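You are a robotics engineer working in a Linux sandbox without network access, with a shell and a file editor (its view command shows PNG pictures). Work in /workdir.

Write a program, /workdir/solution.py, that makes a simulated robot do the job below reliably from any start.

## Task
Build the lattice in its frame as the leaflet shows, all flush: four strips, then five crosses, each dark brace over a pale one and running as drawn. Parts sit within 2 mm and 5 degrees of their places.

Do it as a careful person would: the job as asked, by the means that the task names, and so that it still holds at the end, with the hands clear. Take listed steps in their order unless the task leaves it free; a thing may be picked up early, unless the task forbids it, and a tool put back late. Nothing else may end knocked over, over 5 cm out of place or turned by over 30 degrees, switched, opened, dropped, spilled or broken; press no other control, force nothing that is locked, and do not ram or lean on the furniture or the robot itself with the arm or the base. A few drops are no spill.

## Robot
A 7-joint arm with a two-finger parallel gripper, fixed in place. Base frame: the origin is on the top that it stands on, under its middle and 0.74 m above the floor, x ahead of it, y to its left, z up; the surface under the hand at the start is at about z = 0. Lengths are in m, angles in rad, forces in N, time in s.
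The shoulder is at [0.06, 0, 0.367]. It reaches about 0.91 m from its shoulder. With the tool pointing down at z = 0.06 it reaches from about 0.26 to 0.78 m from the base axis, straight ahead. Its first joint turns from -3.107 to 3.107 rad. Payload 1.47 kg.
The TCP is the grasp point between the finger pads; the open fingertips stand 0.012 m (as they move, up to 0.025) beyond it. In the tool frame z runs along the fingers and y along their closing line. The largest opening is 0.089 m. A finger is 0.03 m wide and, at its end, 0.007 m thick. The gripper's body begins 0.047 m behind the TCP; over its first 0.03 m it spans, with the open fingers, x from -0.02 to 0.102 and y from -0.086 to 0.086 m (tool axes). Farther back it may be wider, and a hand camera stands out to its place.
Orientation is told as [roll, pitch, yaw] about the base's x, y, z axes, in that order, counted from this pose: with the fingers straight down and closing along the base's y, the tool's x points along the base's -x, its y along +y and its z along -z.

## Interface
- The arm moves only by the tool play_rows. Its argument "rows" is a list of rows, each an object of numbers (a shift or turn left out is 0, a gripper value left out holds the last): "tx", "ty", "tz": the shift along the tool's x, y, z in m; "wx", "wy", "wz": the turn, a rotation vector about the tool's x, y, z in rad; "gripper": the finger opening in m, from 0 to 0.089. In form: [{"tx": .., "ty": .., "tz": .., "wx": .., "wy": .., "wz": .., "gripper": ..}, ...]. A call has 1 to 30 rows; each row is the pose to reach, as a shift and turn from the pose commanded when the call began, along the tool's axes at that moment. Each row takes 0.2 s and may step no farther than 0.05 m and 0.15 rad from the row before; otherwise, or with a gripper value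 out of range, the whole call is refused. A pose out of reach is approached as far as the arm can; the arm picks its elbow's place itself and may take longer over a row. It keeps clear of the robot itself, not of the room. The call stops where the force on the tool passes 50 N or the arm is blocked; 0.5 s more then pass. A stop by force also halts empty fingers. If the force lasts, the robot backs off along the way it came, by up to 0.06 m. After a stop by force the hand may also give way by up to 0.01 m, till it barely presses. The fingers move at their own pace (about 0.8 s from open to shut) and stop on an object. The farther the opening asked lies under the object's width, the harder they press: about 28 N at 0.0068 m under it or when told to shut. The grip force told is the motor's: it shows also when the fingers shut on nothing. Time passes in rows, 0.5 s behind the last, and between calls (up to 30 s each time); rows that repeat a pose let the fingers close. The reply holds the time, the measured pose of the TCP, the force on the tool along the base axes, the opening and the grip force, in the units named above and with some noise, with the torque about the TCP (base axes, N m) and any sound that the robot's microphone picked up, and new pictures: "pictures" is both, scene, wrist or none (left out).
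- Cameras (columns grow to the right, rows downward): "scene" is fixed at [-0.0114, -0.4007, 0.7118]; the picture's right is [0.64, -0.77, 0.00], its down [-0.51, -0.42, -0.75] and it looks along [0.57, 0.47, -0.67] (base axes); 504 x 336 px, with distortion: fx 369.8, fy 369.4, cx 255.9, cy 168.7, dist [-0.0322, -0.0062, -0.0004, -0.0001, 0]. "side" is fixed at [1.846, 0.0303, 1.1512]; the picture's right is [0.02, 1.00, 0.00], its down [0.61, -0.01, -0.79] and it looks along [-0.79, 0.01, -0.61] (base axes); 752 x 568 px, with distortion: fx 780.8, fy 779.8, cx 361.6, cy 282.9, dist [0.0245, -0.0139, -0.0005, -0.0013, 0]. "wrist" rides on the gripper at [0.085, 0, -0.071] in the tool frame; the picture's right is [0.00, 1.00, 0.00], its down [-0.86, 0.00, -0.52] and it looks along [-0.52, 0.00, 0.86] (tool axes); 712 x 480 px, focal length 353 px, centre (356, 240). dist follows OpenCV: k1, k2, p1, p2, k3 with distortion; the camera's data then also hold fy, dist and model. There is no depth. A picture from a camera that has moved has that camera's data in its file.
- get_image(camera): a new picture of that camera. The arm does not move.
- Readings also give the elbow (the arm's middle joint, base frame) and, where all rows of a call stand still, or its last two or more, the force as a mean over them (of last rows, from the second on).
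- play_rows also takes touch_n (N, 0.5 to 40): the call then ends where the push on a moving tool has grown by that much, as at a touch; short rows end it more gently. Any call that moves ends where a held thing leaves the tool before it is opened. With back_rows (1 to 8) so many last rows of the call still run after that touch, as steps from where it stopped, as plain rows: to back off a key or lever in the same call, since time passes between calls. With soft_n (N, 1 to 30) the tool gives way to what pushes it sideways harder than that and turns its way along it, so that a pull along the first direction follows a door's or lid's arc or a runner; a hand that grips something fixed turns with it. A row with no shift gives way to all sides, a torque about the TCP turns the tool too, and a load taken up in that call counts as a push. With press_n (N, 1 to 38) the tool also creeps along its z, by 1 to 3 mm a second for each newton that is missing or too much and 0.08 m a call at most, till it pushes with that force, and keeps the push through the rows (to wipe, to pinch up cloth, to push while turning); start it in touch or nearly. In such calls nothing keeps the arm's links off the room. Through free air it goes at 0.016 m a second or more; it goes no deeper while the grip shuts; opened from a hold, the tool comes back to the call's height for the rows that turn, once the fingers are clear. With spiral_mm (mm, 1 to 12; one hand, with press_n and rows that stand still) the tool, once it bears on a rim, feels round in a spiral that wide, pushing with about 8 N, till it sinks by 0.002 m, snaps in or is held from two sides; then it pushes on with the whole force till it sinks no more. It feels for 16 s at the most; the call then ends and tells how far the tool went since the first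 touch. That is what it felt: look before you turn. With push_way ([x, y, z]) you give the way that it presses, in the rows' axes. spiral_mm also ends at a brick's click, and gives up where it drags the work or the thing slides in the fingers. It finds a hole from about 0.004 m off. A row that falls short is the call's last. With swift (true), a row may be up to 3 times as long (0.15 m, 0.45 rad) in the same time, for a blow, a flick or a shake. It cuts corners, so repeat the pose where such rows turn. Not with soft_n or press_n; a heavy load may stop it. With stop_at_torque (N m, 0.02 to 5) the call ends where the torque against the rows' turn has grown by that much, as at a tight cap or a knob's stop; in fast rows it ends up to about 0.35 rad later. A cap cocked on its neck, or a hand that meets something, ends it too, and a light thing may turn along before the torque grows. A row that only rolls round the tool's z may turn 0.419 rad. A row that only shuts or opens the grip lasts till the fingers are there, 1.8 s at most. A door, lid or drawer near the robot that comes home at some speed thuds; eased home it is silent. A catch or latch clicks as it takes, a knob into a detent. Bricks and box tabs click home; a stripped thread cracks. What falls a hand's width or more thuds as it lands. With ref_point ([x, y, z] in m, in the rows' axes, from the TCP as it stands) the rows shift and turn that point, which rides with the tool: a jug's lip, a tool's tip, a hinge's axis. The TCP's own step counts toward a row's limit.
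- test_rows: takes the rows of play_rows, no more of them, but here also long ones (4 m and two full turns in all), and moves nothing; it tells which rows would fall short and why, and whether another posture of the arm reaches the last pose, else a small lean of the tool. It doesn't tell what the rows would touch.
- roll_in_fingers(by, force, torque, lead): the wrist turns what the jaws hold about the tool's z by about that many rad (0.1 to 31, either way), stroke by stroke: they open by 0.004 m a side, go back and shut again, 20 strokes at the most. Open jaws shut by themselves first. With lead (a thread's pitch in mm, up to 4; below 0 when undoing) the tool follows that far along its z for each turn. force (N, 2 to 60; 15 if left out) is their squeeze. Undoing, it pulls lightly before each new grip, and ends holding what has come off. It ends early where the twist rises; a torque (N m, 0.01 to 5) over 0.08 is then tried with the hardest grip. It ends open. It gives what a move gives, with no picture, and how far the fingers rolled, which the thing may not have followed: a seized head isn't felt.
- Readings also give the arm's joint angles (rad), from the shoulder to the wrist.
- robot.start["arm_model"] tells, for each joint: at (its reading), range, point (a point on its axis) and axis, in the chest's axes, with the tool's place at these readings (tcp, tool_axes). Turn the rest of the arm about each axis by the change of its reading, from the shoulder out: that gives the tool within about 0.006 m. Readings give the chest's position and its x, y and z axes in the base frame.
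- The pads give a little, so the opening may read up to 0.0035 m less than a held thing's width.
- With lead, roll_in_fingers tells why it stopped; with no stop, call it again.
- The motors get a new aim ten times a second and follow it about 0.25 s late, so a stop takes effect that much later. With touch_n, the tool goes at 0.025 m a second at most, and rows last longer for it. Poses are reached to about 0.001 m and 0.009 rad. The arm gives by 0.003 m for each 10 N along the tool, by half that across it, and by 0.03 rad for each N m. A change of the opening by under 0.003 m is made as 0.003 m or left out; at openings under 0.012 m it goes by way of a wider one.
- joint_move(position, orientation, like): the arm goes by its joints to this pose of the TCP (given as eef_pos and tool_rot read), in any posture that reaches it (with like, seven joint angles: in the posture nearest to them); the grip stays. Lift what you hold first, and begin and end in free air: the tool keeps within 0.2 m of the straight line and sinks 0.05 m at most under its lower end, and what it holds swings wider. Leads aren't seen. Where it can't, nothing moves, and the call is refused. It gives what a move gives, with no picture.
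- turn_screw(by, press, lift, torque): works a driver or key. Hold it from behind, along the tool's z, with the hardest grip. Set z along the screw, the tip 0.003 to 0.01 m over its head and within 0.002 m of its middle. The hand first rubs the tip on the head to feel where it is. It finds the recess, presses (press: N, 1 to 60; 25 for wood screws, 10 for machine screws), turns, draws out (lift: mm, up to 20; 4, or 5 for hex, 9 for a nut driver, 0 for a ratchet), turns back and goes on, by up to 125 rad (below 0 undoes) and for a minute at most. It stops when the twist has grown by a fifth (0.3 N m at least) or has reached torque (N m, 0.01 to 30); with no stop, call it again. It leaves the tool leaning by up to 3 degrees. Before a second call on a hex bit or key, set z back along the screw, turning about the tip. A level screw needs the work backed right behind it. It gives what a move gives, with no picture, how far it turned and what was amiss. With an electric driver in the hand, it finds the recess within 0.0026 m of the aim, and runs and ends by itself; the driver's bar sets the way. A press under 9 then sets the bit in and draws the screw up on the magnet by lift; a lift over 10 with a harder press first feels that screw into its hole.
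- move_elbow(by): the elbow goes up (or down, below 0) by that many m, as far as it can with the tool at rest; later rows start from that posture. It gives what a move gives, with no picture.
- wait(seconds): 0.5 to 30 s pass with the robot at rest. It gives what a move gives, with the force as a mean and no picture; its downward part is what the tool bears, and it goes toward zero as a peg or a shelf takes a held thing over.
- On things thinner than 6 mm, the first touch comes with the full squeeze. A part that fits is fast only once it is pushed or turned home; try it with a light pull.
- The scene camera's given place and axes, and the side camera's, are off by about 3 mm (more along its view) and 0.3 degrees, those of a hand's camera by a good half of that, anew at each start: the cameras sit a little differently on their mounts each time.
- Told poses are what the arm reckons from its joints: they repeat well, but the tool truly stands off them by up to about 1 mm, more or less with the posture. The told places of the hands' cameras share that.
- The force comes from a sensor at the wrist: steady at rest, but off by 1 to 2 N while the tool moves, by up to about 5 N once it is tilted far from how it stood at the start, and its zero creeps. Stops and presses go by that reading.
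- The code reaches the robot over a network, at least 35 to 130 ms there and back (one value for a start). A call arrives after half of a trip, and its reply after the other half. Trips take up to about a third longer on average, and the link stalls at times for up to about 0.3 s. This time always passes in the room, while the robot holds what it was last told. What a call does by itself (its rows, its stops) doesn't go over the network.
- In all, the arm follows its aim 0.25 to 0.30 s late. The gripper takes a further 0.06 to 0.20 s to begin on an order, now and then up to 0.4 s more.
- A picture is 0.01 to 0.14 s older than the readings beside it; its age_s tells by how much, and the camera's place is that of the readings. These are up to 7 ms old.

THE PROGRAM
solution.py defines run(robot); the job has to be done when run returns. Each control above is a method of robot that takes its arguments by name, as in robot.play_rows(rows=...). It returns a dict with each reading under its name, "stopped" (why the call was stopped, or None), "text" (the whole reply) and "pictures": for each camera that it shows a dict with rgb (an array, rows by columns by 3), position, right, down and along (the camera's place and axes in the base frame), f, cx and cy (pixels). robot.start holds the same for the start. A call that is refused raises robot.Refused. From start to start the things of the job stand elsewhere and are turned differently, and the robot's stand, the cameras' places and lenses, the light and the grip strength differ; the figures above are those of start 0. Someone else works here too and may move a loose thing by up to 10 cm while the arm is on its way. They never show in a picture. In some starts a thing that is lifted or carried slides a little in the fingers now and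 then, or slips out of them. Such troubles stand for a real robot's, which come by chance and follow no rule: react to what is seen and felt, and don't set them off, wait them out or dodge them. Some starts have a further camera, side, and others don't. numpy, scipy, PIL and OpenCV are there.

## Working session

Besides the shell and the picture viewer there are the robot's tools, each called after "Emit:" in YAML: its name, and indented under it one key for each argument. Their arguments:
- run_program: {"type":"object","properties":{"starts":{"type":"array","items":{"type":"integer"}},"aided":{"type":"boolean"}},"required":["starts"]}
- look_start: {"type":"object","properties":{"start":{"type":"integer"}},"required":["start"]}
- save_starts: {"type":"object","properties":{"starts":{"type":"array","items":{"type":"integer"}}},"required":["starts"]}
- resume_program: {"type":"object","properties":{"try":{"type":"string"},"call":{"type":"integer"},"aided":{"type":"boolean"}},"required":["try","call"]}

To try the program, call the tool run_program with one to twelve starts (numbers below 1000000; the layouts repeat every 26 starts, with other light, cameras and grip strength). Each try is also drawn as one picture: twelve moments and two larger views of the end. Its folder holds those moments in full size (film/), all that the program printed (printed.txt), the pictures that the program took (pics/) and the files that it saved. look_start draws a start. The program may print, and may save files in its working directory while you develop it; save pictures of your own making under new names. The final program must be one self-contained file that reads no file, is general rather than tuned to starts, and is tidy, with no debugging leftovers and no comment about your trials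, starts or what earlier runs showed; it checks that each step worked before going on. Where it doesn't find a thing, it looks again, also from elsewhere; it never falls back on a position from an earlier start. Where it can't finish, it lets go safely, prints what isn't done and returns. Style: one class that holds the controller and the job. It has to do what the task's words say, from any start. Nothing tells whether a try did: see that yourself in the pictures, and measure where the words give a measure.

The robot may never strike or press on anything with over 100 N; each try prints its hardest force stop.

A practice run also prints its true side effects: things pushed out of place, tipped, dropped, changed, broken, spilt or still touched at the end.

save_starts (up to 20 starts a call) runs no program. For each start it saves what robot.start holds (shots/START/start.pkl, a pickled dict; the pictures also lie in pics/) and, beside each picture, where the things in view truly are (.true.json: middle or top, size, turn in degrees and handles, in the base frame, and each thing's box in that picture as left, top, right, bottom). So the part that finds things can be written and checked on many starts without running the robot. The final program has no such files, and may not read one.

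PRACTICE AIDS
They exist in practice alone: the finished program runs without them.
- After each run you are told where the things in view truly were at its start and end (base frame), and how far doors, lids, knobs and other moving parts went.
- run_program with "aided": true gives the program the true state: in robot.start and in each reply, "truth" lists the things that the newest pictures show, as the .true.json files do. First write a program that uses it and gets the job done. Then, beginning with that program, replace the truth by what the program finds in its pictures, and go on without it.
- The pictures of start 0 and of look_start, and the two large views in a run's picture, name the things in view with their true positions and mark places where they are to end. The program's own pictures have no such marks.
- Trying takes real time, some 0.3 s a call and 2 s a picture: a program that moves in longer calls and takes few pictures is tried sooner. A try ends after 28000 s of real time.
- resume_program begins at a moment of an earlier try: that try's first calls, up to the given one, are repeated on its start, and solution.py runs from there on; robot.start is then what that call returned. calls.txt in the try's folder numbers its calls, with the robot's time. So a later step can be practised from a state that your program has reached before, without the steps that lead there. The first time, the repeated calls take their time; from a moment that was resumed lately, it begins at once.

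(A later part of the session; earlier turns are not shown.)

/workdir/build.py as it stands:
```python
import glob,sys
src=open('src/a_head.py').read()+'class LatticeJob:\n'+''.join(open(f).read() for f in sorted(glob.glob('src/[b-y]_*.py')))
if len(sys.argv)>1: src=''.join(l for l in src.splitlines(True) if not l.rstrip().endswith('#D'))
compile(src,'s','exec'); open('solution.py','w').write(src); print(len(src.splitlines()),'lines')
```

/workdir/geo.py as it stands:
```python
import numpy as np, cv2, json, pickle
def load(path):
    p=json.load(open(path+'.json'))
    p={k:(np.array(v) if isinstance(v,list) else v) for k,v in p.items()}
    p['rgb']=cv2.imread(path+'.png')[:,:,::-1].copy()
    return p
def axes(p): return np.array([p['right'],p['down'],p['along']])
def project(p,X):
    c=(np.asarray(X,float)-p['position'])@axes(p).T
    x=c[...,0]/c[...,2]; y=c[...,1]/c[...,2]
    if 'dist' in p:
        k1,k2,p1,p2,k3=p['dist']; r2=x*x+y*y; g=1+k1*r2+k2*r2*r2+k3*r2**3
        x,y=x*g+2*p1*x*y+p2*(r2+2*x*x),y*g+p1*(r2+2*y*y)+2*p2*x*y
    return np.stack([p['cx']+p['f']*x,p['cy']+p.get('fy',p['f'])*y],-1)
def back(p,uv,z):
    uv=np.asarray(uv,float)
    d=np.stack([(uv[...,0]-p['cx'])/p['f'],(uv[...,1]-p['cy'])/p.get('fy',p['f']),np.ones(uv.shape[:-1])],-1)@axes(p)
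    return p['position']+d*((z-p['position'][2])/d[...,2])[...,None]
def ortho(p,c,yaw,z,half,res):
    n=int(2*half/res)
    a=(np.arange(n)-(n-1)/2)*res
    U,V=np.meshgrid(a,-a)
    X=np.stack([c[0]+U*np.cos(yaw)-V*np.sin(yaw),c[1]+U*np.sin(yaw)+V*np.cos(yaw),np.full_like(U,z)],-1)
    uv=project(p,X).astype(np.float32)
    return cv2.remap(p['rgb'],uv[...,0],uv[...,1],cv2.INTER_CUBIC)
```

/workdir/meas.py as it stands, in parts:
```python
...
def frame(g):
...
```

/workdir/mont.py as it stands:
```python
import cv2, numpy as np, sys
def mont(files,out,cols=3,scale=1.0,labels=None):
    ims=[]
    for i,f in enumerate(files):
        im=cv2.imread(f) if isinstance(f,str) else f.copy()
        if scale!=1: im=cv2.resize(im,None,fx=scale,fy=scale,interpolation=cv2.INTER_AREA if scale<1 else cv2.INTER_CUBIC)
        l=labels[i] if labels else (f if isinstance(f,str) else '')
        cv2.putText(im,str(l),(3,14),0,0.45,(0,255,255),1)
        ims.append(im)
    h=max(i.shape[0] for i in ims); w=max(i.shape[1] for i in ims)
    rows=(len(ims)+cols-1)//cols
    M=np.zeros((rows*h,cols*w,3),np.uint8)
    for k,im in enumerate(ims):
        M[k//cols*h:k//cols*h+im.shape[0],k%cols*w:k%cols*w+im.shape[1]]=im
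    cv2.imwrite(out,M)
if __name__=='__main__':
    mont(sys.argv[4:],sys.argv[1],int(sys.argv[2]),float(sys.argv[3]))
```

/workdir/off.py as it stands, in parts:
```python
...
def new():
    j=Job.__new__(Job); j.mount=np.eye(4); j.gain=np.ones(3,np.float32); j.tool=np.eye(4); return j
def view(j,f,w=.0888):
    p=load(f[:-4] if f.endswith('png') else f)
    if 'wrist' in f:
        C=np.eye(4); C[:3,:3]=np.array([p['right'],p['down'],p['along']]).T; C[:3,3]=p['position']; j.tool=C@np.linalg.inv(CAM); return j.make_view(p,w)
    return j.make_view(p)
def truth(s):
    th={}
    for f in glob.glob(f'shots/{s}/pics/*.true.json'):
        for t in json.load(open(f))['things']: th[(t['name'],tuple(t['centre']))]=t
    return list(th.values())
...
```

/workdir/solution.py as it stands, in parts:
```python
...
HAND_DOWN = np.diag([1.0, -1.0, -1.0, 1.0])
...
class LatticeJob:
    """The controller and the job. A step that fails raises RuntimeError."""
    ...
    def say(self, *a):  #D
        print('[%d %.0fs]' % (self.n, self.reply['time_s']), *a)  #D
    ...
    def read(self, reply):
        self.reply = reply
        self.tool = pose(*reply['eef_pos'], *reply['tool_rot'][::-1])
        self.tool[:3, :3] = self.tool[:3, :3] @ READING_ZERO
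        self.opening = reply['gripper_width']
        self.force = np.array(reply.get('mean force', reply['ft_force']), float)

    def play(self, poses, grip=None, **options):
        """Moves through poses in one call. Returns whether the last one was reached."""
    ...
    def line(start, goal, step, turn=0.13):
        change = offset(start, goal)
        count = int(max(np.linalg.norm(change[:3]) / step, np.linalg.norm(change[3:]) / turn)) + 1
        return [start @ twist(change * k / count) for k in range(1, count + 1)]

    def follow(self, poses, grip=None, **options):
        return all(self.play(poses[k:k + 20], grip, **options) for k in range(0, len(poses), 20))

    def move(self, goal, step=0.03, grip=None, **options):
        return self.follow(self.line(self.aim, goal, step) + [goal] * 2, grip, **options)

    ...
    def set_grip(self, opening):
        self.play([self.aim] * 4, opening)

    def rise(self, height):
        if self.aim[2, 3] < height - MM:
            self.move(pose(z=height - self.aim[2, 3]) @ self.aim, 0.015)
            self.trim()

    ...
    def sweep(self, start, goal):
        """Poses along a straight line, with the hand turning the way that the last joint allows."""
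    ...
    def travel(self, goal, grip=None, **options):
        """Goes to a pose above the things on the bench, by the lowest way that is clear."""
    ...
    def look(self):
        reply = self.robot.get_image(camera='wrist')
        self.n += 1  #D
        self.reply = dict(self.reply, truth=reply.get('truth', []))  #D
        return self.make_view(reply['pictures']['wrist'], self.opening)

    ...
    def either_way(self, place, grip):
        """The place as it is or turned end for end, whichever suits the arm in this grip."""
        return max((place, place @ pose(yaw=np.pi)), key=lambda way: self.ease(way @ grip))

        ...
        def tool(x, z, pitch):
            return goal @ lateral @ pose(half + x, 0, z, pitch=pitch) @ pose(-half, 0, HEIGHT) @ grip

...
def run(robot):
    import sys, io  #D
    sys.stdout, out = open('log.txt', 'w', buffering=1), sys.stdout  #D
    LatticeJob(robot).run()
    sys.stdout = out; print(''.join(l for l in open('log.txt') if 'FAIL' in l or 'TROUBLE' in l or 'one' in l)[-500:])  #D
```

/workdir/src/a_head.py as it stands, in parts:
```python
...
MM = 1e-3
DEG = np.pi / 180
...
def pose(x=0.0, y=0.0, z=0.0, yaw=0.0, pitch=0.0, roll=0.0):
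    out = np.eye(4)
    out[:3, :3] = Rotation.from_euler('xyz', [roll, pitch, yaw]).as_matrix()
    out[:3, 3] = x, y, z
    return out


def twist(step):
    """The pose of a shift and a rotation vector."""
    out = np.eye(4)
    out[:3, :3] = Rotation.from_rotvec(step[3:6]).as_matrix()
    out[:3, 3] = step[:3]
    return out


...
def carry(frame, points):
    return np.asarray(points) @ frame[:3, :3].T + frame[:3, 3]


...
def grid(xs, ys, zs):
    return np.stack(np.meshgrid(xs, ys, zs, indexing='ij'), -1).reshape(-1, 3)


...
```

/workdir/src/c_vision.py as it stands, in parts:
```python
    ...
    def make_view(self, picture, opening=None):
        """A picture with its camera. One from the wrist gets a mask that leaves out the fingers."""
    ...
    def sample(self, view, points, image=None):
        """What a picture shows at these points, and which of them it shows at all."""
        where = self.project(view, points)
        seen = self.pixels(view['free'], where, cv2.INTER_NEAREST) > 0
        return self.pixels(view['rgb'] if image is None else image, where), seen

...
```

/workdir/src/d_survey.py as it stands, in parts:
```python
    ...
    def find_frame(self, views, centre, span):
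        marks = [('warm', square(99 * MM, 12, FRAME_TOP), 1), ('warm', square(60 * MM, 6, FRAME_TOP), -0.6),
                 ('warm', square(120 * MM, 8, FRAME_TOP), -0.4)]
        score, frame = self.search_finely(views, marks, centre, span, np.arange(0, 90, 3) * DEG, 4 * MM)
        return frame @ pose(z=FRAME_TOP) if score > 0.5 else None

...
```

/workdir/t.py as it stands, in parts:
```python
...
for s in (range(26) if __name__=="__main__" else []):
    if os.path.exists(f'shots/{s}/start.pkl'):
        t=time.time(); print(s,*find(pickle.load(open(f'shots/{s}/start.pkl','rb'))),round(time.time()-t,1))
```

View /workdir/v/a.png

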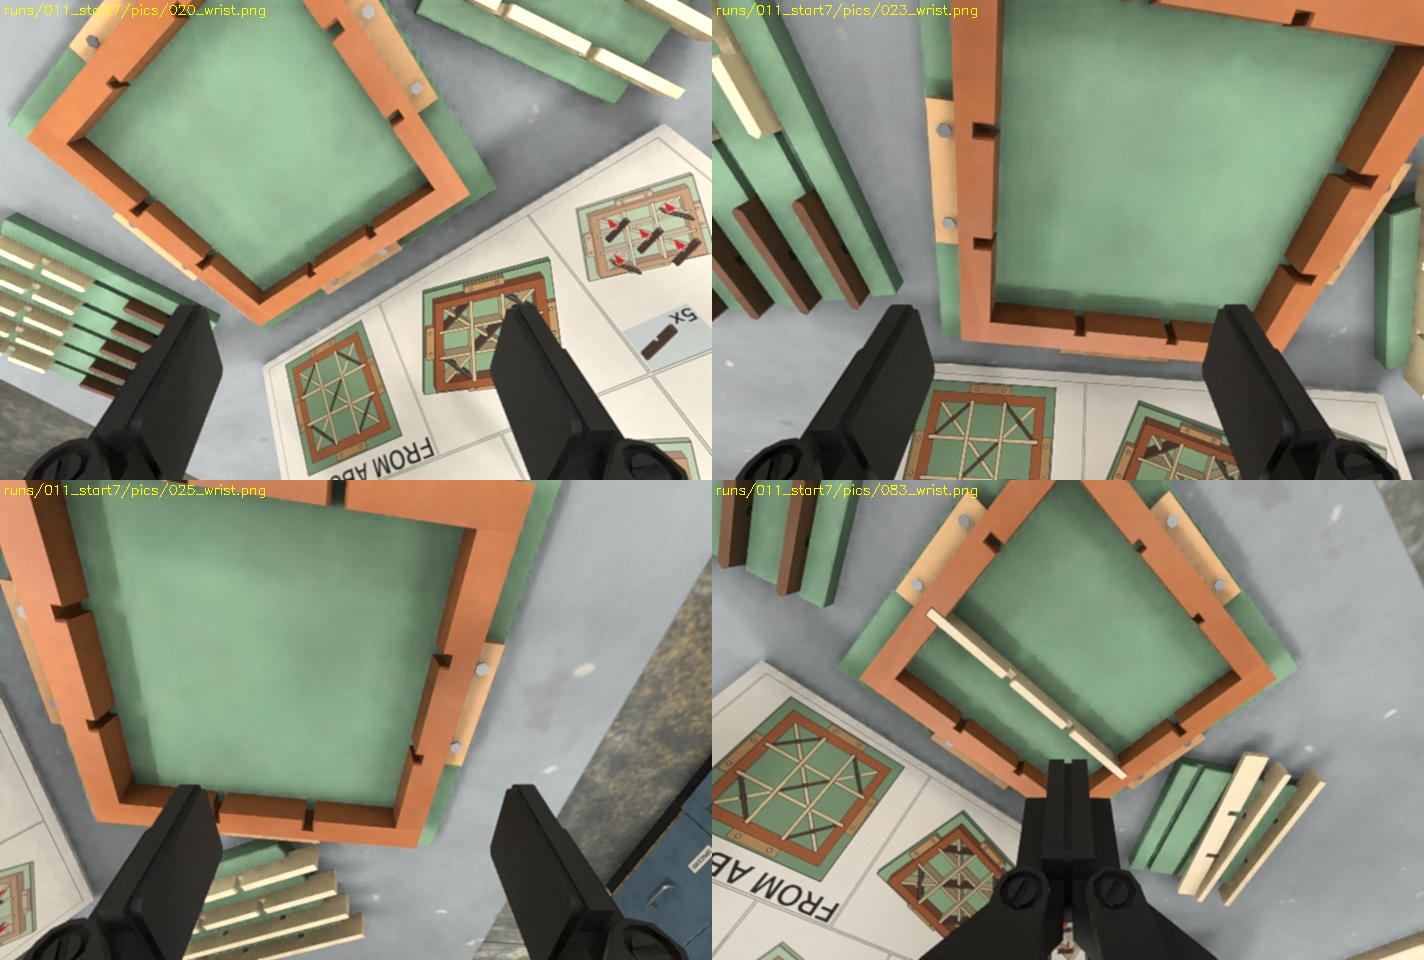

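```bash
cd /workdir; cat > o5.py <<'E'
from off import *
j=new(); j.mount=twist(np.array([0.27,-0.43,2.07,1.68,-0.55,0.71])*1e-3)
F=pose(.52728,.06724,.032,44.894*DEG)
vs=[view(j,f'runs/011_start7/pics/{n:03d}_wrist.png') for n in (5,8,10,13,15,18,20,23,25)]
best=[]
for k in range(4):
  S=F@pose(yaw=k*np.pi/2)
  r=[]
  for z in np.arange(14,33,1.):
    for h in np.arange(40,55,1.):
      for o in np.arange(120,131,1.):
        ins=np.vstack([grid(np.linspace(-h+1,h-1,9),o-1,z-32),grid([-h+1,h-1],np.linspace(114,o-1,4),z-32)])*MM
        out=np.vstack([grid(np.linspace(-h+1,h-1,9),o+1,z-32),grid([-h-1,h+1],np.linspace(114,o-1,4),z-32)])*MM
        t=0
        for v in vs[4:]:
            a,sa=j.sample(v,carry(S,ins)); b,sb=j.sample(v,carry(S,out)); t+=((a[:,0]-b[:,0])*sa*sb).sum()
        r.append((t,z,h,o))
  print(sorted(r)[-2:])
import pickle
s=pickle.load(open('shots/0/start.pkl','rb')); print(s['arm_model']['range'])
E
python3 o5.py; cat runs/011_start7/pics/083_wrist.json | head -c 600; ls runs/011_start7; python3 -c "
import json,glob
t=json.load(open(glob.glob('shots/0/pics/*scene.true.json')[0])); print(t['things'][:3])"
```

```text
[(np.float32(4307.828), np.float64(20.0), np.float64(40.0), np.float64(125.0)), (np.float32(4636.1035), np.float64(21.0), np.float64(40.0), np.float64(124.0))]
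[(np.float32(4845.202), np.float64(22.0), np.float64(40.0), np.float64(123.0)), (np.float32(5173.0254), np.float64(21.0), np.float64(40.0), np.float64(124.0))]
[(np.float32(4177.622), np.float64(22.0), np.float64(40.0), np.float64(124.0)), (np.float32(4532.8945), np.float64(21.0), np.float64(40.0), np.float64(124.0))]
[(np.float32(4958.6562), np.float64(22.0), np.float64(40.0), np.float64(124.0)), (np.float32(5134.38), np.float64(21.0), np.float64(40.0), np.float64(124.0))]
[[-3.05433, 3.05433], [-2.02458, 2.05949], [-3.05433, 3.05433], [-0.05236, 3.15905], [-3.05433, 3.05433], [-1.65806, 3.10669], [-3.05433, 3.05433]]
{"position": [0.6334, 0.0671, 0.2713], "right": [-0.0002, -1.0, -0.0], "down": [-0.8589, 0.0001, 0.5122], "along": [-0.5122, 0.0002, -0.8589], "f": 353.2, "cx": 356.0, "cy": 240.0, "age_s": 0.041}calls.txt
d027_part.jpg
d034_held.jpg
d045_held.jpg
d055_part.jpg
d062_held.jpg
film
film.png
log.txt
pics
printed.txt
solution.py
[{'name': 'long lattice strip', 'centre': [0.407, -0.097, 0.018], 'size': [0.199, 0.006, 0.02], 'yaw': 104.0, 'tilt': 0, 'foot_top_z': [0.008, 0.028], 'box': [230, 226, 310, 264]}, {'name': 'long lattice strip', 'centre': [0.374, -0.105, 0.018], 'size': [0.199, 0.006, 0.02], 'yaw': 104.0, 'tilt': 0, 'foot_top_z': [0.008, 0.028], 'box': [223, 237, 305, 277]}, {'name': 'short lattice strip', 'centre': [0.341, -0.113, 0.018], 'size': [0.189, 0.006, 0.02], 'yaw': 104.0, 'tilt': 0, 'foot_top_z': [0.008, 0.028], 'box': [217, 248, 298, 288]}]
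```

```bash
cd /workdir; cp solution.py v/solution_v2.py; cat > exp.py <<'E'
import sys,subprocess
subprocess.run(['python3','build.py'])
s=open('solution.py').read().replace('LatticeJob(robot).run()','Exp(robot).run()')+'\n\n'+open(sys.argv[1]).read()
compile(s,'s','exec'); open('solution.py','w').write(s)
E
mkdir -p x; cat > x/flip1.py <<'E'
class Exp(LatticeJob):
    def T(self,tag):
        self.look()
        r=self.robot.get_image(camera='side'); tr=r.get('truth',[])+self.reply['truth']
        t=min([t for t in tr if t['name'].startswith('long')],key=lambda t:np.linalg.norm(np.array(t['centre'])-self.tool[:3,3]))
        self.say(tag,t['centre'],t['yaw'],t['tilt'],t['foot_top_z'],'in tool',carry(np.linalg.inv(self.tool),t['centre'])*1e3,'w',self.opening,self.reply['joint angles'])
        return t
    def run(self):
        self.frame=pose(.52728,.06724,.032,44.894*DEG); self.mount=twist(np.array([0.27,-0.43,2.07,1.68,-0.55,0.71])*1e-3)
        self.leaflet=pose(.32,.23,0,46.5*DEG)@pose(y=-.0965); self.tip=.0243
        G=HAND_DOWN@pose(z=-self.tip)
        self.travel(pose(.349,-.084,.06,76.5*DEG)@G,0.0)
        t=self.T('start')
        P=self.either_way(pose(*t['centre'],t['yaw']*DEG),G)
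        self.move(pose(z=.012)@P@G,.01)
        self.move(P@G,.002,touch_n=3); self.say('touch',self.force,self.tool[:3,3])
        away=P[:3,1]*np.sign(P[0,1])
        self.play(self.line(self.aim,pose(*away*.02)@self.aim,.002),press_n=4); self.say('drag',self.force,self.tool[:3,3]); self.aim=self.tool
        self.rise(.09)
        t=self.T('dragged')
        P=self.either_way(pose(*t['centre'],t['yaw']*DEG),G)
        self.move(pose(z=.02)@P@G,.02,.03)
        self.move(pose(z=-.005)@P@G,.002,touch_n=3); self.say('touch',self.force,self.tool[:3,3])
        self.move(pose(z=.0008)@self.tool); self.set_grip(.012); self.say('grip',self.opening,self.reply['grasp_force'],self.tool[:3,3])
        self.rise(.1); self.T('lifted')
        self.travel(pose(.5,-.05,.3,np.pi/2)@HAND_DOWN)
        up=pose(.68,-.05,.36,np.pi/2)@HAND_DOWN@pose(roll=115*DEG); self.say(up)
        if up[0,2]<0: up=pose(.68,-.05,.36,np.pi/2)@HAND_DOWN@pose(roll=-115*DEG)
        base=self.aim
        self.say(self.follow(self.sweep(self.aim,up)+[up]*2)); self.T('up')
        self.set_grip(.026); self.T('open')
        self.set_grip(0.); self.T('shut')
        self.say(self.follow(self.sweep(self.aim,base)+[base]*2)); self.T('down')
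E
python3 exp.py x/flip1.py
```

```text
834 lines
```

Emit:
resume_program:
  try: "011_start7"
  call: 62
  aided: true

```text
start 7: the program crashed; ended at 146 s after 17 calls; force stops 0; side effects: none; picture: runs/012_start7/film.png
truly, at the start (base frame, m): long lattice strip middle [0.357, -0.038, 0.018], turned 167.0 degrees; long lattice strip middle [0.349, -0.071, 0.018], turned 167.0 degrees; short lattice strip middle [0.341, -0.104, 0.018], turned 167.0 degrees; short lattice strip middle [0.333, -0.137, 0.018], turned 167.0 degrees; pale brace middle [0.712, 0.182, 0.018], turned 150.0 degrees; pale brace middle [0.729, 0.211, 0.018], turned 150.0 degrees; pale brace middle [0.746, 0.241, 0.018], turned 150.0 degrees; pale brace middle [0.763, 0.27, 0.018], turned 150.0 degrees; pale brace middle [0.781, 0.299, 0.018], turned 150.0 degrees; dark brace middle [0.617, 0.237, 0.018], turned 150.0 degrees; dark brace middle [0.634, 0.267, 0.018], turned 150.0 degrees; dark brace middle [0.651, 0.296, 0.018], turned 150.0 degrees; dark brace middle [0.669, 0.325, 0.018], turned 150.0 degrees; dark brace middle [0.686, 0.355, 0.018], turned 150.0 degrees; leaflet middle [0.316, 0.224, 0.133], turned 46.0 degrees; brace rack middle [0.699, 0.268, 0.007], turned 60.0 degrees
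truly, at the end (base frame, m): long lattice strip middle [0.505, 0.089, 0.022], turned -135.0 degrees; long lattice strip middle [0.432, -0.104, 0.033], turned -128.0 degrees; short lattice strip middle [0.341, -0.104, 0.018], turned 167.0 degrees; short lattice strip middle [0.334, -0.136, 0.018], turned 166.0 degrees; pale brace middle [0.712, 0.182, 0.018], turned 150.0 degrees; pale brace middle [0.729, 0.211, 0.018], turned 150.0 degrees; pale brace middle [0.746, 0.241, 0.018], turned 150.0 degrees; pale brace middle [0.763, 0.27, 0.018], turned 150.0 degrees; pale brace middle [0.781, 0.299, 0.018], turned 150.0 degrees; dark brace middle [0.617, 0.237, 0.018], turned 150.0 degrees; dark brace middle [0.634, 0.267, 0.018], turned 150.0 degrees; dark brace middle [0.651, 0.296, 0.018], turned 150.0 degrees; dark brace middle [0.669, 0.325, 0.018], turned 150.0 degrees; dark brace middle [0.686, 0.355, 0.018], turned 150.0 degrees; strip rack middle [0.345, -0.087, 0.007], turned 77.0 degrees; leaflet middle [0.316, 0.224, 0.133], turned 46.0 degrees
Traceback (most recent call last):
  File "solution.py", line 833, in run
    Exp(robot).run()
    ~~~~~~~~~~~~~~^^
  File "solution.py", line 862, in run
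    self.travel(pose(.5,-.05,.3,np.pi/2)@HAND_DOWN)
    ~~~~~~~~~~~^^^^^^^^^^^^^^^^^^^^^^^^^^^^^^^^^^^^
  File "solution.py", line 252, in travel
    raise RuntimeError('the arm was stopped on its way')
RuntimeError: the arm was stopped on its way
```

```bash
cd /workdir; cat runs/012_start7/log.txt | cut -c1-300; cat runs/012_start7/calls.txt | tail -18
```

```text
[1 123s] trim [-0.8   0.09  1.2  -3.99  3.01 -3.41]
[2 123s] start [0.349, -0.084, 0.017] 172.0 90 [0.014, 0.02] in tool [ 0.6  -0.35 66.1 ] w 0.0 [-0.157, 0.113, -0.108, 2.843, 0.091, 0.182, -1.691]
[4 129s] STOP stopped in row 7: the force on the tool changed by as much as was asked; the commanded pose now lies on the row's line, as far along as the tool got [-0.2  0.   0.8] [350.1 -84.4  44.4] []
[4 129s] KEY stopped in row 7 the force on the tool changed by as much as was asked; the commanded pose now lies on the row's line, as far along as the tool got
[4 129s] touch [-0.2  0.   0.8] [ 0.35 -0.08  0.04]
[5 131s] drag [-0.5  0.4  1.2] [ 0.35 -0.06  0.04]
[7 133s] dragged [0.352, -0.07, 0.017] 171.0 90 [0.014, 0.02] in tool [ 0.31  4.64 72.81] w 0.0 [0.349, 0.093, -0.513, 2.848, 0.209, 0.215, -0.229]
[9 138s] STOP stopped in row 13: the force on the tool changed by as much as was asked; the commanded pose now lies on the row's line, as far along as the tool got [-0.3  0.6  1.2] [352.1 -69.2  38.8] []
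[9 138s] KEY stopped in row 13 the force on the tool changed by as much as was asked; the commanded pose now lies on the row's line, as far along as the tool got
[9 138s] touch [-0.3  0.6  1.2] [ 0.35 -0.07  0.04]
[11 141s] grip 0.02 21.1 [ 0.35 -0.07  0.04]
[13 143s] lifted [0.352, -0.07, 0.077] 171.0 90 [0.074, 0.08] in tool [-1.08  0.37 23.  ] w 0.02 [0.389, 0.042, -0.6, 2.848, 0.094, 0.258, -0.147]
[14 146s] STOP stopped in row 8: the held thing left the tool; the commanded pose is now the measured one [-0.5  0.4 -0.1] [423.5 -60.6 196.2] []
[14 146s] KEY stopped in row 8 the held thing left the tool; the commanded pose is now the measured one
62 120.1 s get_image
63 123.0 s play_rows
64 123.0 s get_image
65 123.2 s get_image
66 126.6 s play_rows
67 128.7 s play_rows
68 131.3 s play_rows
69 133.2 s play_rows
70 133.3 s get_image
71 133.4 s get_image
72 134.8 s play_rows
73 138.3 s play_rows
74 139.5 s play_rows
75 141.1 s play_rows
76 143.1 s play_rows
77 143.2 s get_image
78 143.3 s get_image
79 145.5 s play_rows
```

View /workdir/runs/012_start7/film.png

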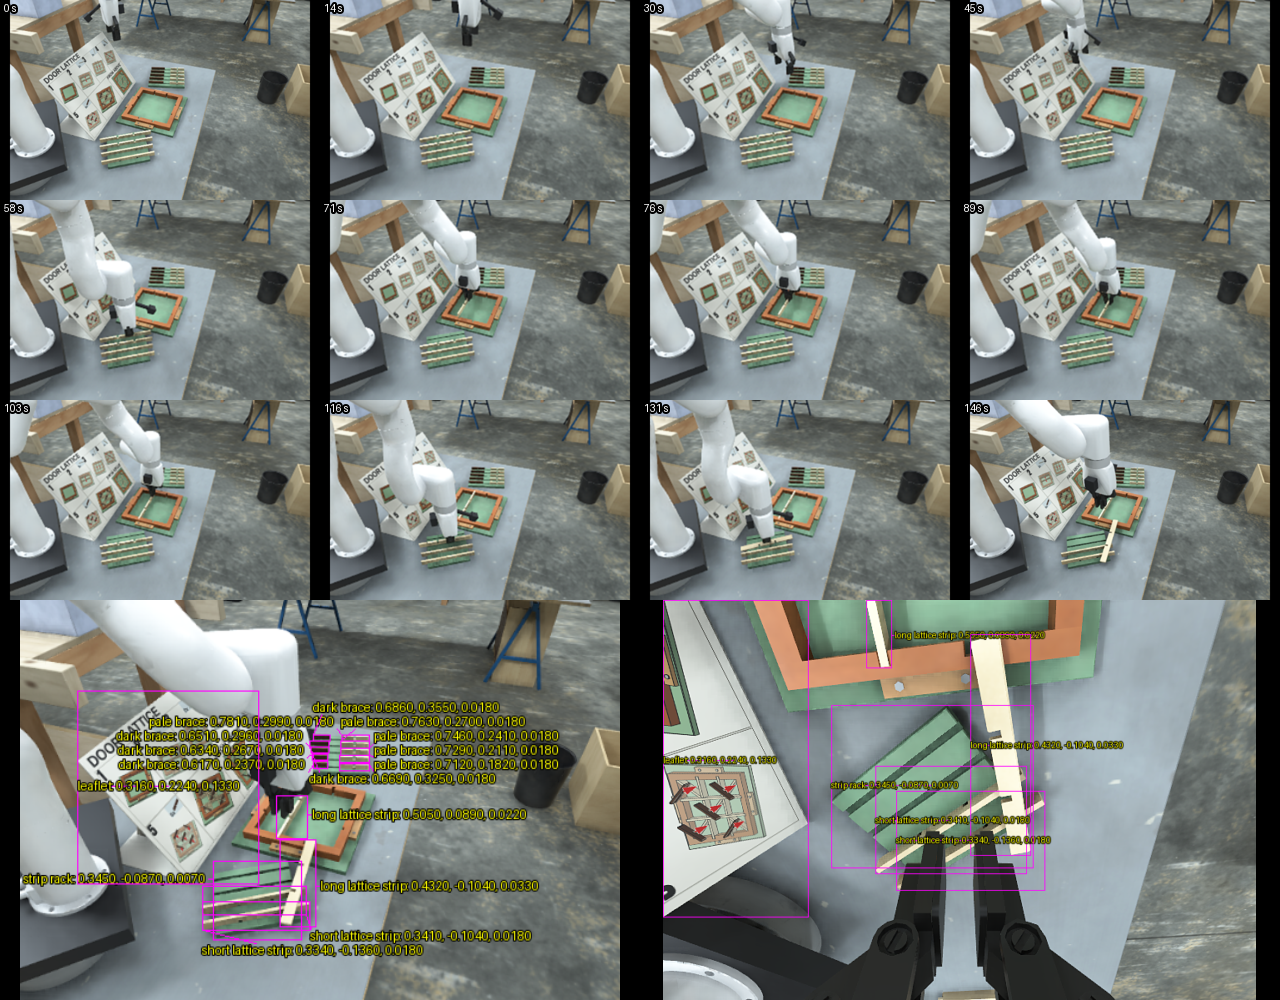

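```bash
cd /workdir; ls shots; cat > o6.py <<'E'
from off import *
import pickle
ims=[]
for s in sorted(map(int,os.listdir('shots'))):
    j=new(); st=pickle.load(open(f'shots/{s}/start.pkl','rb')); j.read(st)
    vs=[j.make_view(p,j.opening if n=='wrist' else None) for n,p in st['pictures'].items() if n!='side']
    F=j.find_frame(vs,(.3,0),.7)
    ax=np.arange(-.36,.36,.003)
    G=grid(F[0,3]-ax,F[1,3]-ax,0.01).reshape(len(ax),-1,3)
    v=[v for v in vs if not v['on_hand']][0]
    im,seen=j.sample(v,G); im=np.clip(im[:,:,::-1],0,255).astype(np.uint8).copy()
    def px(p): return np.round(np.c_[(F[1,3]-p[:,1]+.36)/.003,(F[0,3]-p[:,0]+.36)/.003]).astype(np.int32)
    cv2.polylines(im,[px(carry(F,[[.13,.13,0],[.13,-.13,0],[-.13,-.13,0],[-.13,.13,0]]))],True,(255,0,0))
    for t in truth(s):
        if 'strip' in t['name'] and 'rack' not in t['name'] or t['name'].endswith('brace'): c=(0,255,255)
        else: c=(0,0,255)
        if 'yaw' not in t: continue
        a,b=t['size'][0]/2,t['size'][1]/2
        cv2.polylines(im,[px(carry(pose(*t['centre'],t['yaw']*DEG),[[a,b,0],[a,-b,0],[-a,-b,0],[-a,b,0]]))],True,c)
    cv2.putText(im,f'{s} {F[0,3]:.2f} {F[1,3]:.2f}',(2,12),0,.45,(255,255,255))
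    ims.append(im)
while len(ims)%6: ims.append(ims[0]*0)
cv2.imwrite('v/a.png',np.vstack([np.hstack(ims[k:k+6]) for k in range(0,len(ims),6)]))
E
python3 o6.py
```

```text
0
1
10
11
12
13
14
15
16
17
18
2
20
21
22
23
24
25
3
4
6
7
8
9
```

View /workdir/v/a.png

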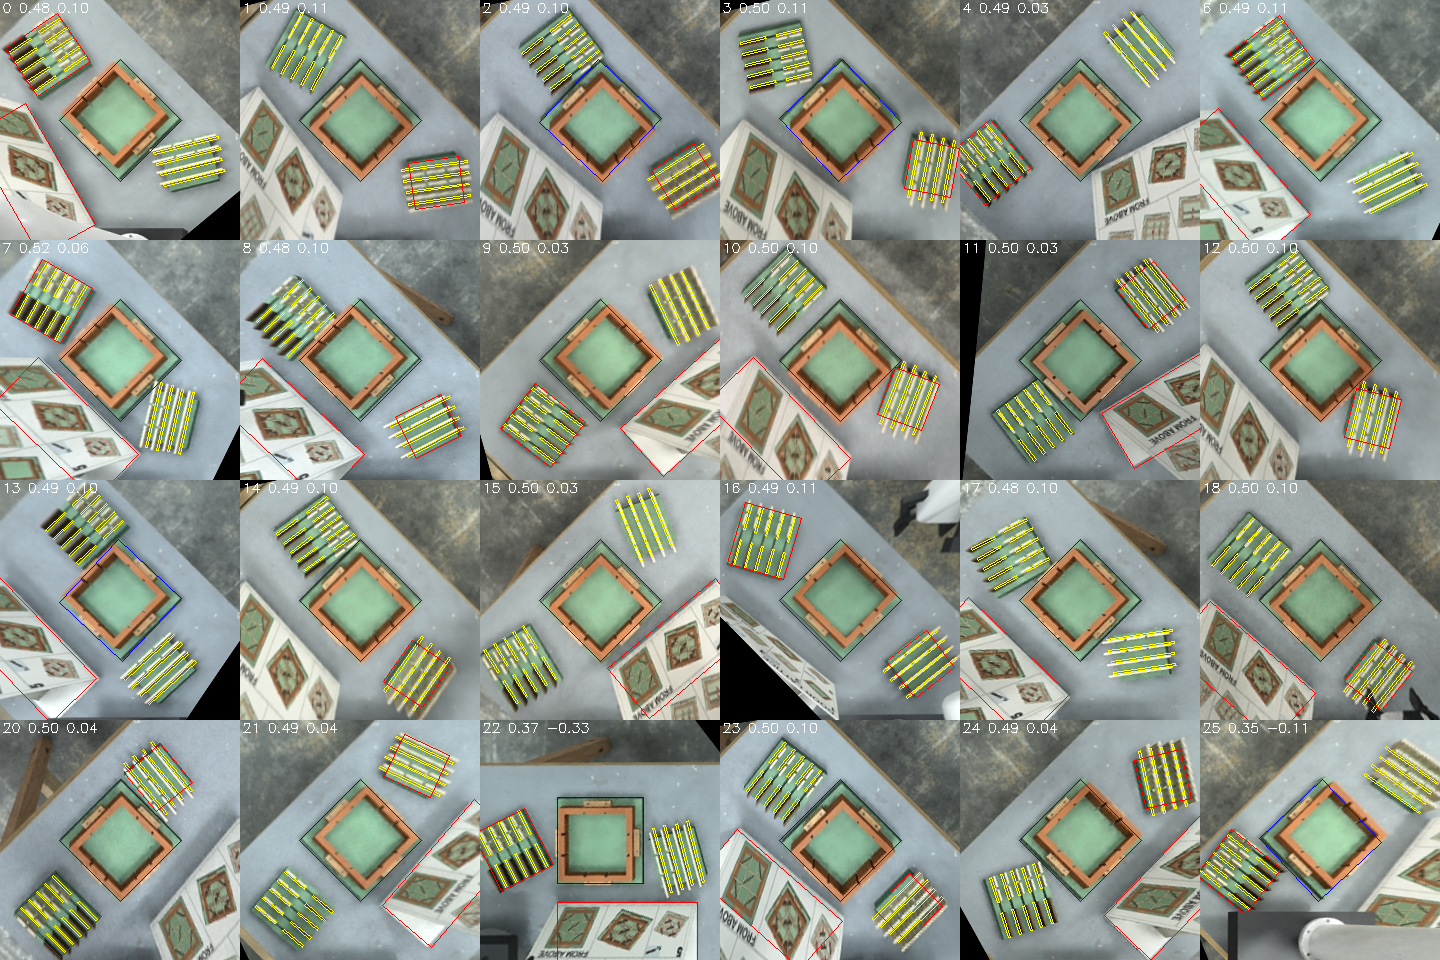

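```bash
cd /workdir; cat > x/base7.py <<'E'
class Base(LatticeJob):
    def T(self,tag,kind='long'):
        self.look()
        t=min([t for t in self.reply['truth'] if t['name'].startswith(kind)],key=lambda t:np.linalg.norm(np.array(t['centre'])-self.tool[:3,3]))
        self.say(tag,t['centre'],t['yaw'],t['tilt'],t['foot_top_z'],'yard',carry(np.linalg.inv(self.Y),t['centre'])*1e3,'tip',carry(np.linalg.inv(self.Y)@self.tool,[0,0,self.tip])*1e3,'w',self.opening,'F',self.force@self.Y[:3,:3])
        return t
    def setup(self):
        self.frame=pose(.52728,.06724,.032,44.894*DEG); self.mount=twist(np.array([0.27,-0.43,2.07,1.68,-0.55,0.71])*1e-3)
        self.leaflet=pose(.32,.23,0,46.5*DEG)@pose(y=-.0965); self.tip=.0243
        self.Y=self.frame@pose(yaw=np.pi,z=-.032)@pose(x=.06,y=.13)
        self.G=HAND_DOWN@pose(z=-self.tip)
E
cat x/base7.py - > x/flip2.py <<'E'
class Exp(Base):
    def run(self):
        self.setup(); G=self.G; Y=self.Y
        self.travel(pose(.349,-.084,.06,76.5*DEG)@G,0.0)
        t=self.T('start')
        P=self.either_way(pose(*t['centre'],t['yaw']*DEG),G)
        self.move(pose(z=.012)@P@G,.01)
        self.move(P@G,.002,touch_n=3)
        away=P[:3,1]*np.sign(P[0,1])
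        self.play(self.line(self.aim,pose(*away*.02)@self.aim,.002),press_n=4); self.aim=self.tool
        self.rise(.09)
        t=self.T('dragged')
        P=self.either_way(pose(*t['centre'],t['yaw']*DEG),G)
        self.move(pose(z=.02)@P@G,.02,.03)
        self.move(pose(z=-.005)@P@G,.002,touch_n=3)
        self.set_grip(.0); self.say('grip',self.opening,self.reply['grasp_force'],self.tool[:3,3])
        self.rise(.1); self.T('lifted')
        W=self.either_way(Y,G); s=np.sign(W[:3,0]@Y[:3,0])
        def tool(y,z): return W@pose(y=s*y*MM,z=z*MM)@G
        self.travel(tool(25,20))
        self.move(tool(25,-3),.002,touch_n=4); self.T('down')
        self.set_grip(.028); self.move(tool(25,20),.01); self.T('free')
E
python3 exp.py x/flip2.py
```

```text
834 lines
```

Emit:
resume_program:
  try: "011_start7"
  call: 62
  aided: true

```text
start 7: the program ran to its end; ended at 152 s after 19 calls; force stops 0; side effects: none; picture: runs/013_start7/film.png
truly, at the start (base frame, m): long lattice strip middle [0.357, -0.038, 0.018], turned 167.0 degrees; long lattice strip middle [0.349, -0.071, 0.018], turned 167.0 degrees; short lattice strip middle [0.341, -0.104, 0.018], turned 167.0 degrees; short lattice strip middle [0.333, -0.137, 0.018], turned 167.0 degrees; pale brace middle [0.712, 0.182, 0.018], turned 150.0 degrees; pale brace middle [0.729, 0.211, 0.018], turned 150.0 degrees; pale brace middle [0.746, 0.241, 0.018], turned 150.0 degrees; pale brace middle [0.763, 0.27, 0.018], turned 150.0 degrees; pale brace middle [0.781, 0.299, 0.018], turned 150.0 degrees; dark brace middle [0.617, 0.237, 0.018], turned 150.0 degrees; dark brace middle [0.634, 0.267, 0.018], turned 150.0 degrees; dark brace middle [0.651, 0.296, 0.018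], turned 150.0 degrees; dark brace middle [0.669, 0.325, 0.018], turned 150.0 degrees; dark brace middle [0.686, 0.355, 0.018], turned 150.0 degrees; leaflet middle [0.316, 0.224, 0.133], turned 46.0 degrees; brace rack middle [0.699, 0.268, 0.007], turned 60.0 degrees
truly, at the end (base frame, m): long lattice strip middle [0.505, 0.089, 0.022], turned -135.0 degrees; long lattice strip middle [0.595, -0.085, 0.003], turned -135.0 degrees; short lattice strip middle [0.342, -0.103, 0.018], turned 167.0 degrees; short lattice strip middle [0.334, -0.136, 0.018], turned 167.0 degrees; pale brace middle [0.712, 0.182, 0.018], turned 150.0 degrees; pale brace middle [0.729, 0.211, 0.018], turned 150.0 degrees; pale brace middle [0.746, 0.241, 0.018], turned 150.0 degrees; pale brace middle [0.763, 0.27, 0.018], turned 150.0 degrees; pale brace middle [0.781, 0.299, 0.018], turned 150.0 degrees; dark brace middle [0.617, 0.237, 0.018], turned 150.0 degrees; dark brace middle [0.634, 0.267, 0.018], turned 150.0 degrees; dark brace middle [0.651, 0.296, 0.018], turned 150.0 degrees; dark brace middle [0.669, 0.325, 0.018], turned 150.0 degrees; dark brace middle [0.686, 0.355, 0.018], turned 150.0 degrees; strip rack middle [0.346, -0.086, 0.007], turned 77.0 degrees; brace rack middle [0.699, 0.268, 0.007], turned 60.0 degrees
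```

```bash
cd /workdir; d=$(ls -d runs/* | tail -1); grep -v KEY $d/log.txt | cut -c1-260; tail -1 $d/calls.txt
```

```text
[2 123s] start [0.349, -0.084, 0.017] 172.0 90 [0.014, 0.02] yard [ 173.04 -148.69   17.  ] tip [ 173.87 -148.42   59.1 ] w 0.0 F [ 0.07 -0.49  0.1 ]
[4 128s] STOP stopped in row 7: the force on the tool changed by as much as was asked; the commanded pose now lies on the row's line, as far along as the tool got [-0.1  0.3  0.8] [349.1 -84.6  44.4] []
[6 133s] trim [-0.65 -1.72  1.1   2.   -0.   -0.  ]
[7 133s] dragged [0.353, -0.069, 0.017] 172.0 90 [0.014, 0.02] yard [ 159.62 -156.49   17.  ] tip [ 156.93 -160.59   64.6 ] w 0.0 F [ 0.   -0.3   0.06]
[9 138s] STOP stopped in row 14: the force on the tool changed by as much as was asked; the commanded pose now lies on the row's line, as far along as the tool got [-0.5  0.5  1.3] [352.6 -69.8  38.8] []
[10 140s] grip 0.02 20.8 [ 0.35 -0.07  0.04]
[12 142s] lifted [0.353, -0.069, 0.078] 172.0 90 [0.075, 0.081] yard [ 159.62 -156.49   78.  ] tip [ 160.18 -156.62   75.7 ] w 0.02 F [-0.06 -0.58 -0.13]
[13 143s] elbow [0.415, 0.042, -0.625, 2.848, 0.105, 0.26, -0.171]
[15 149s] STOP stopped in row 13: the force on the tool changed by as much as was asked; the commanded pose now lies on the row's line, as far along as the tool got [-0.7  0.2  0.6] [594.9 -85.3  25.3] []
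[16 149s] down [0.595, -0.085, 0.003] -135.0 90 [0.0, 0.006] yard [-0.52 25.65  3.  ] tip [-0.29 25.79  1.  ] w 0.02 F [ 0.35 -0.64  0.6 ]
[19 152s] free [0.595, -0.085, 0.003] -135.0 90 [0.0, 0.006] yard [-0.52 25.65  3.  ] tip [ 0.4  24.73 20.  ] w 0.0281 F [ 0.01 -0.73  0.09]
81 152.1 s get_image
```

```bash
cd /workdir; cat x/base7.py - > x/flip3.py <<'E'
class Exp(Base):
    def run(self):
        self.setup(); G=self.G; Y=self.Y
        W=self.either_way(Y,G); s=np.sign(W[:3,0]@Y[:3,0])
        def tool(y,z): return W@pose(y=s*y*MM,z=z*MM)@G
        self.move(tool(48,14),.01,0.0); self.move(tool(48,1.5),.003,touch_n=4); self.T('beside')
        self.move(tool(22,1.5),.002,touch_n=5); self.T('wall')
        tip=carry(np.linalg.inv(Y)@self.tool,[0,0,self.tip])*1e3
        for group in ([0,5,10,15],[20,25,30],[35,40,45],[50,55,60],[65,70,75],[80,85,90]):
            rows=[]
            for a in np.array(group)*DEG:
                r=19.3
                rows.append(tool(tip[1]-20+r*np.cos(a)+4.5*np.sin(a), r*np.sin(a)+1.5*np.cos(a)))
            self.play(rows+rows[-1:]); self.T(group[-1])
        self.rise(.07); self.T('end')
E
python3 exp.py x/flip3.py
```

```text
834 lines
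```

Emit:
resume_program:
  try: "013_start7"
  call: 81
  aided: true

```text
start 7: the program ran to its end; ended at 171 s after 19 calls; force stops 0; side effects: none; picture: runs/014_start7/film.png
truly, at the start (base frame, m): long lattice strip middle [0.357, -0.038, 0.018], turned 167.0 degrees; long lattice strip middle [0.349, -0.071, 0.018], turned 167.0 degrees; short lattice strip middle [0.341, -0.104, 0.018], turned 167.0 degrees; short lattice strip middle [0.333, -0.137, 0.018], turned 167.0 degrees; pale brace middle [0.712, 0.182, 0.018], turned 150.0 degrees; pale brace middle [0.729, 0.211, 0.018], turned 150.0 degrees; pale brace middle [0.746, 0.241, 0.018], turned 150.0 degrees; pale brace middle [0.763, 0.27, 0.018], turned 150.0 degrees; pale brace middle [0.781, 0.299, 0.018], turned 150.0 degrees; dark brace middle [0.617, 0.237, 0.018], turned 150.0 degrees; dark brace middle [0.634, 0.267, 0.018], turned 150.0 degrees; dark brace middle [0.651, 0.296, 0.018], turned 150.0 degrees; dark brace middle [0.669, 0.325, 0.018], turned 150.0 degrees; dark brace middle [0.686, 0.355, 0.018], turned 150.0 degrees; leaflet middle [0.316, 0.224, 0.133], turned 46.0 degrees; brace rack middle [0.699, 0.268, 0.007], turned 60.0 degrees
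truly, at the end (base frame, m): long lattice strip middle [0.505, 0.089, 0.022], turned -135.0 degrees; long lattice strip middle [0.583, -0.072, 0.003], turned -135.0 degrees; short lattice strip middle [0.342, -0.103, 0.018], turned 167.0 degrees; short lattice strip middle [0.334, -0.136, 0.018], turned 167.0 degrees; pale brace middle [0.712, 0.182, 0.018], turned 150.0 degrees; pale brace middle [0.729, 0.211, 0.018], turned 150.0 degrees; pale brace middle [0.746, 0.241, 0.018], turned 150.0 degrees; pale brace middle [0.763, 0.27, 0.018], turned 150.0 degrees; pale brace middle [0.781, 0.299, 0.018], turned 150.0 degrees; dark brace middle [0.617, 0.237, 0.018], turned 150.0 degrees; dark brace middle [0.634, 0.267, 0.018], turned 150.0 degrees; dark brace middle [0.651, 0.296, 0.018], turned 150.0 degrees; dark brace middle [0.669, 0.325, 0.018], turned 150.0 degrees; dark brace middle [0.686, 0.355, 0.018], turned 150.0 degrees; strip rack middle [0.346, -0.086, 0.007], turned 77.0 degrees; brace rack middle [0.699, 0.268, 0.007], turned 60.0 degrees
```

```bash
cd /workdir; d=$(ls -d runs/* | tail -1); grep -v KEY $d/log.txt | cut -c1-200; tail -1 $d/calls.txt
```

```text
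[3 156s] beside [0.595, -0.085, 0.003] -135.0 90 [0.0, 0.006] yard [-0.52 25.65  3.  ] tip [-0.19 47.85  1.6 ] w 0.0 F [ 0.01 -0.5   0.12]
[5 160s] wall [0.582, -0.073, 0.004] -135.0 87 [0.0, 0.007] yard [0.22 7.97 4.  ] tip [ 0.35 24.12  2.6 ] w 0.0 F [ 0.52  2.97 -0.04]
[7 162s] 15 [0.583, -0.072, 0.004] -135.0 83 [0.0, 0.008] yard [-1.2   7.97  4.  ] tip [-0.85 24.09  6.  ] w 0.0 F [-0.28 -0.    0.  ]
[9 163s] 30 [0.583, -0.072, 0.003] -135.0 90 [0.0, 0.006] yard [-1.2   7.97  3.  ] tip [-0.38 22.68 10.4 ] w 0.0 F [ 0.14 -0.42  0.1 ]
[11 165s] 45 [0.583, -0.072, 0.003] -135.0 90 [0.0, 0.006] yard [-1.2   7.97  3.  ] tip [-0.28 21.4  14.8 ] w 0.0 F [ 0.07 -0.64  0.  ]
[13 166s] 60 [0.583, -0.072, 0.003] -135.0 90 [0.0, 0.006] yard [-1.2   7.97  3.  ] tip [-0.3 18.5 17.8] w 0.0 F [-0.07 -0.5   0.2 ]
[15 168s] 75 [0.583, -0.072, 0.003] -135.0 90 [0.0, 0.006] yard [-1.2   7.97  3.  ] tip [-0.27 13.63 18.9 ] w 0.0 F [ 0.   -0.42  0.1 ]
[17 169s] 90 [0.583, -0.072, 0.003] -135.0 90 [0.0, 0.006] yard [-1.2   7.97  3.  ] tip [-0.42  8.6  19.6 ] w 0.0 F [-0.07 -0.5   0.3 ]
[19 171s] end [0.583, -0.072, 0.003] -135.0 90 [0.0, 0.006] yard [-1.2   7.97  3.  ] tip [-0.14  8.89 45.7 ] w 0.0 F [ 0.12 -0.64  0.17]
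100 171.0 s get_image
```

```bash
cd /workdir; cat x/base7.py - > x/flip3.py <<'E'
class Exp(Base):
    def run(self):
        self.setup(); G=self.G; Y=self.Y
        W=self.either_way(Y,G); s=np.sign(W[:3,0]@Y[:3,0])
        def tool(y,z): return W@pose(y=s*y*MM,z=z*MM)@G
        self.move(tool(48,14),.01,0.0); self.move(tool(48,0.5),.003,touch_n=4); self.T('beside')
        self.move(tool(21,0.5),.002,touch_n=5); self.T('wall')
        way=(-Y[:3,1]@self.aim[:3,:3]).tolist()
        for k in range(9):
            self.aim=self.tool
            rows=[pose(z=.0004*i)@self.aim for i in (0,0,1,2,3,4,5,5)]
            self.play(rows,press_n=6,push_way=way); self.T(k)
            if k==0: print(self.reply['text'])
        self.aim=self.tool
        self.rise(.07); self.T('end')
E
python3 exp.py x/flip3.py
```

```text
834 lines
```

Emit:
resume_program:
  try: "013_start7"
  call: 81
  aided: true

```text
start 7: the program ran to its end; ended at 183 s after 25 calls; force stops 0; side effects: none; picture: runs/015_start7/film.png
truly, at the start (base frame, m): long lattice strip middle [0.357, -0.038, 0.018], turned 167.0 degrees; long lattice strip middle [0.349, -0.071, 0.018], turned 167.0 degrees; short lattice strip middle [0.341, -0.104, 0.018], turned 167.0 degrees; short lattice strip middle [0.333, -0.137, 0.018], turned 167.0 degrees; pale brace middle [0.712, 0.182, 0.018], turned 150.0 degrees; pale brace middle [0.729, 0.211, 0.018], turned 150.0 degrees; pale brace middle [0.746, 0.241, 0.018], turned 150.0 degrees; pale brace middle [0.763, 0.27, 0.018], turned 150.0 degrees; pale brace middle [0.781, 0.299, 0.018], turned 150.0 degrees; dark brace middle [0.617, 0.237, 0.018], turned 150.0 degrees; dark brace middle [0.634, 0.267, 0.018],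 turned 150.0 degrees; dark brace middle [0.651, 0.296, 0.018], turned 150.0 degrees; dark brace middle [0.669, 0.325, 0.018], turned 150.0 degrees; dark brace middle [0.686, 0.355, 0.018], turned 150.0 degrees; leaflet middle [0.316, 0.224, 0.133], turned 46.0 degrees; brace rack middle [0.699, 0.268, 0.007], turned 60.0 degrees
truly, at the end (base frame, m): long lattice strip middle [0.505, 0.089, 0.022], turned -135.0 degrees; long lattice strip middle [0.582, -0.073, 0.008], turned -135.0 degrees; short lattice strip middle [0.342, -0.103, 0.018], turned 167.0 degrees; short lattice strip middle [0.334, -0.136, 0.018], turned 167.0 degrees; pale brace middle [0.712, 0.182, 0.018], turned 150.0 degrees; pale brace middle [0.729, 0.211, 0.018], turned 150.0 degrees; pale brace middle [0.746, 0.241, 0.018], turned 150.0 degrees; pale brace middle [0.763, 0.27, 0.018], turned 150.0 degrees; pale brace middle [0.781, 0.299, 0.018], turned 150.0 degrees; dark brace middle [0.617, 0.237, 0.018], turned 150.0 degrees; dark brace middle [0.634, 0.267, 0.018], turned 150.0 degrees; dark brace middle [0.651, 0.296, 0.018], turned 150.0 degrees; dark brace middle [0.669, 0.325, 0.018], turned 150.0 degrees; dark brace middle [0.686, 0.355, 0.018], turned 150.0 degrees; strip rack middle [0.346, -0.086, 0.007], turned 77.0 degrees; brace rack middle [0.699, 0.268, 0.007], turned 60.0 degrees
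```

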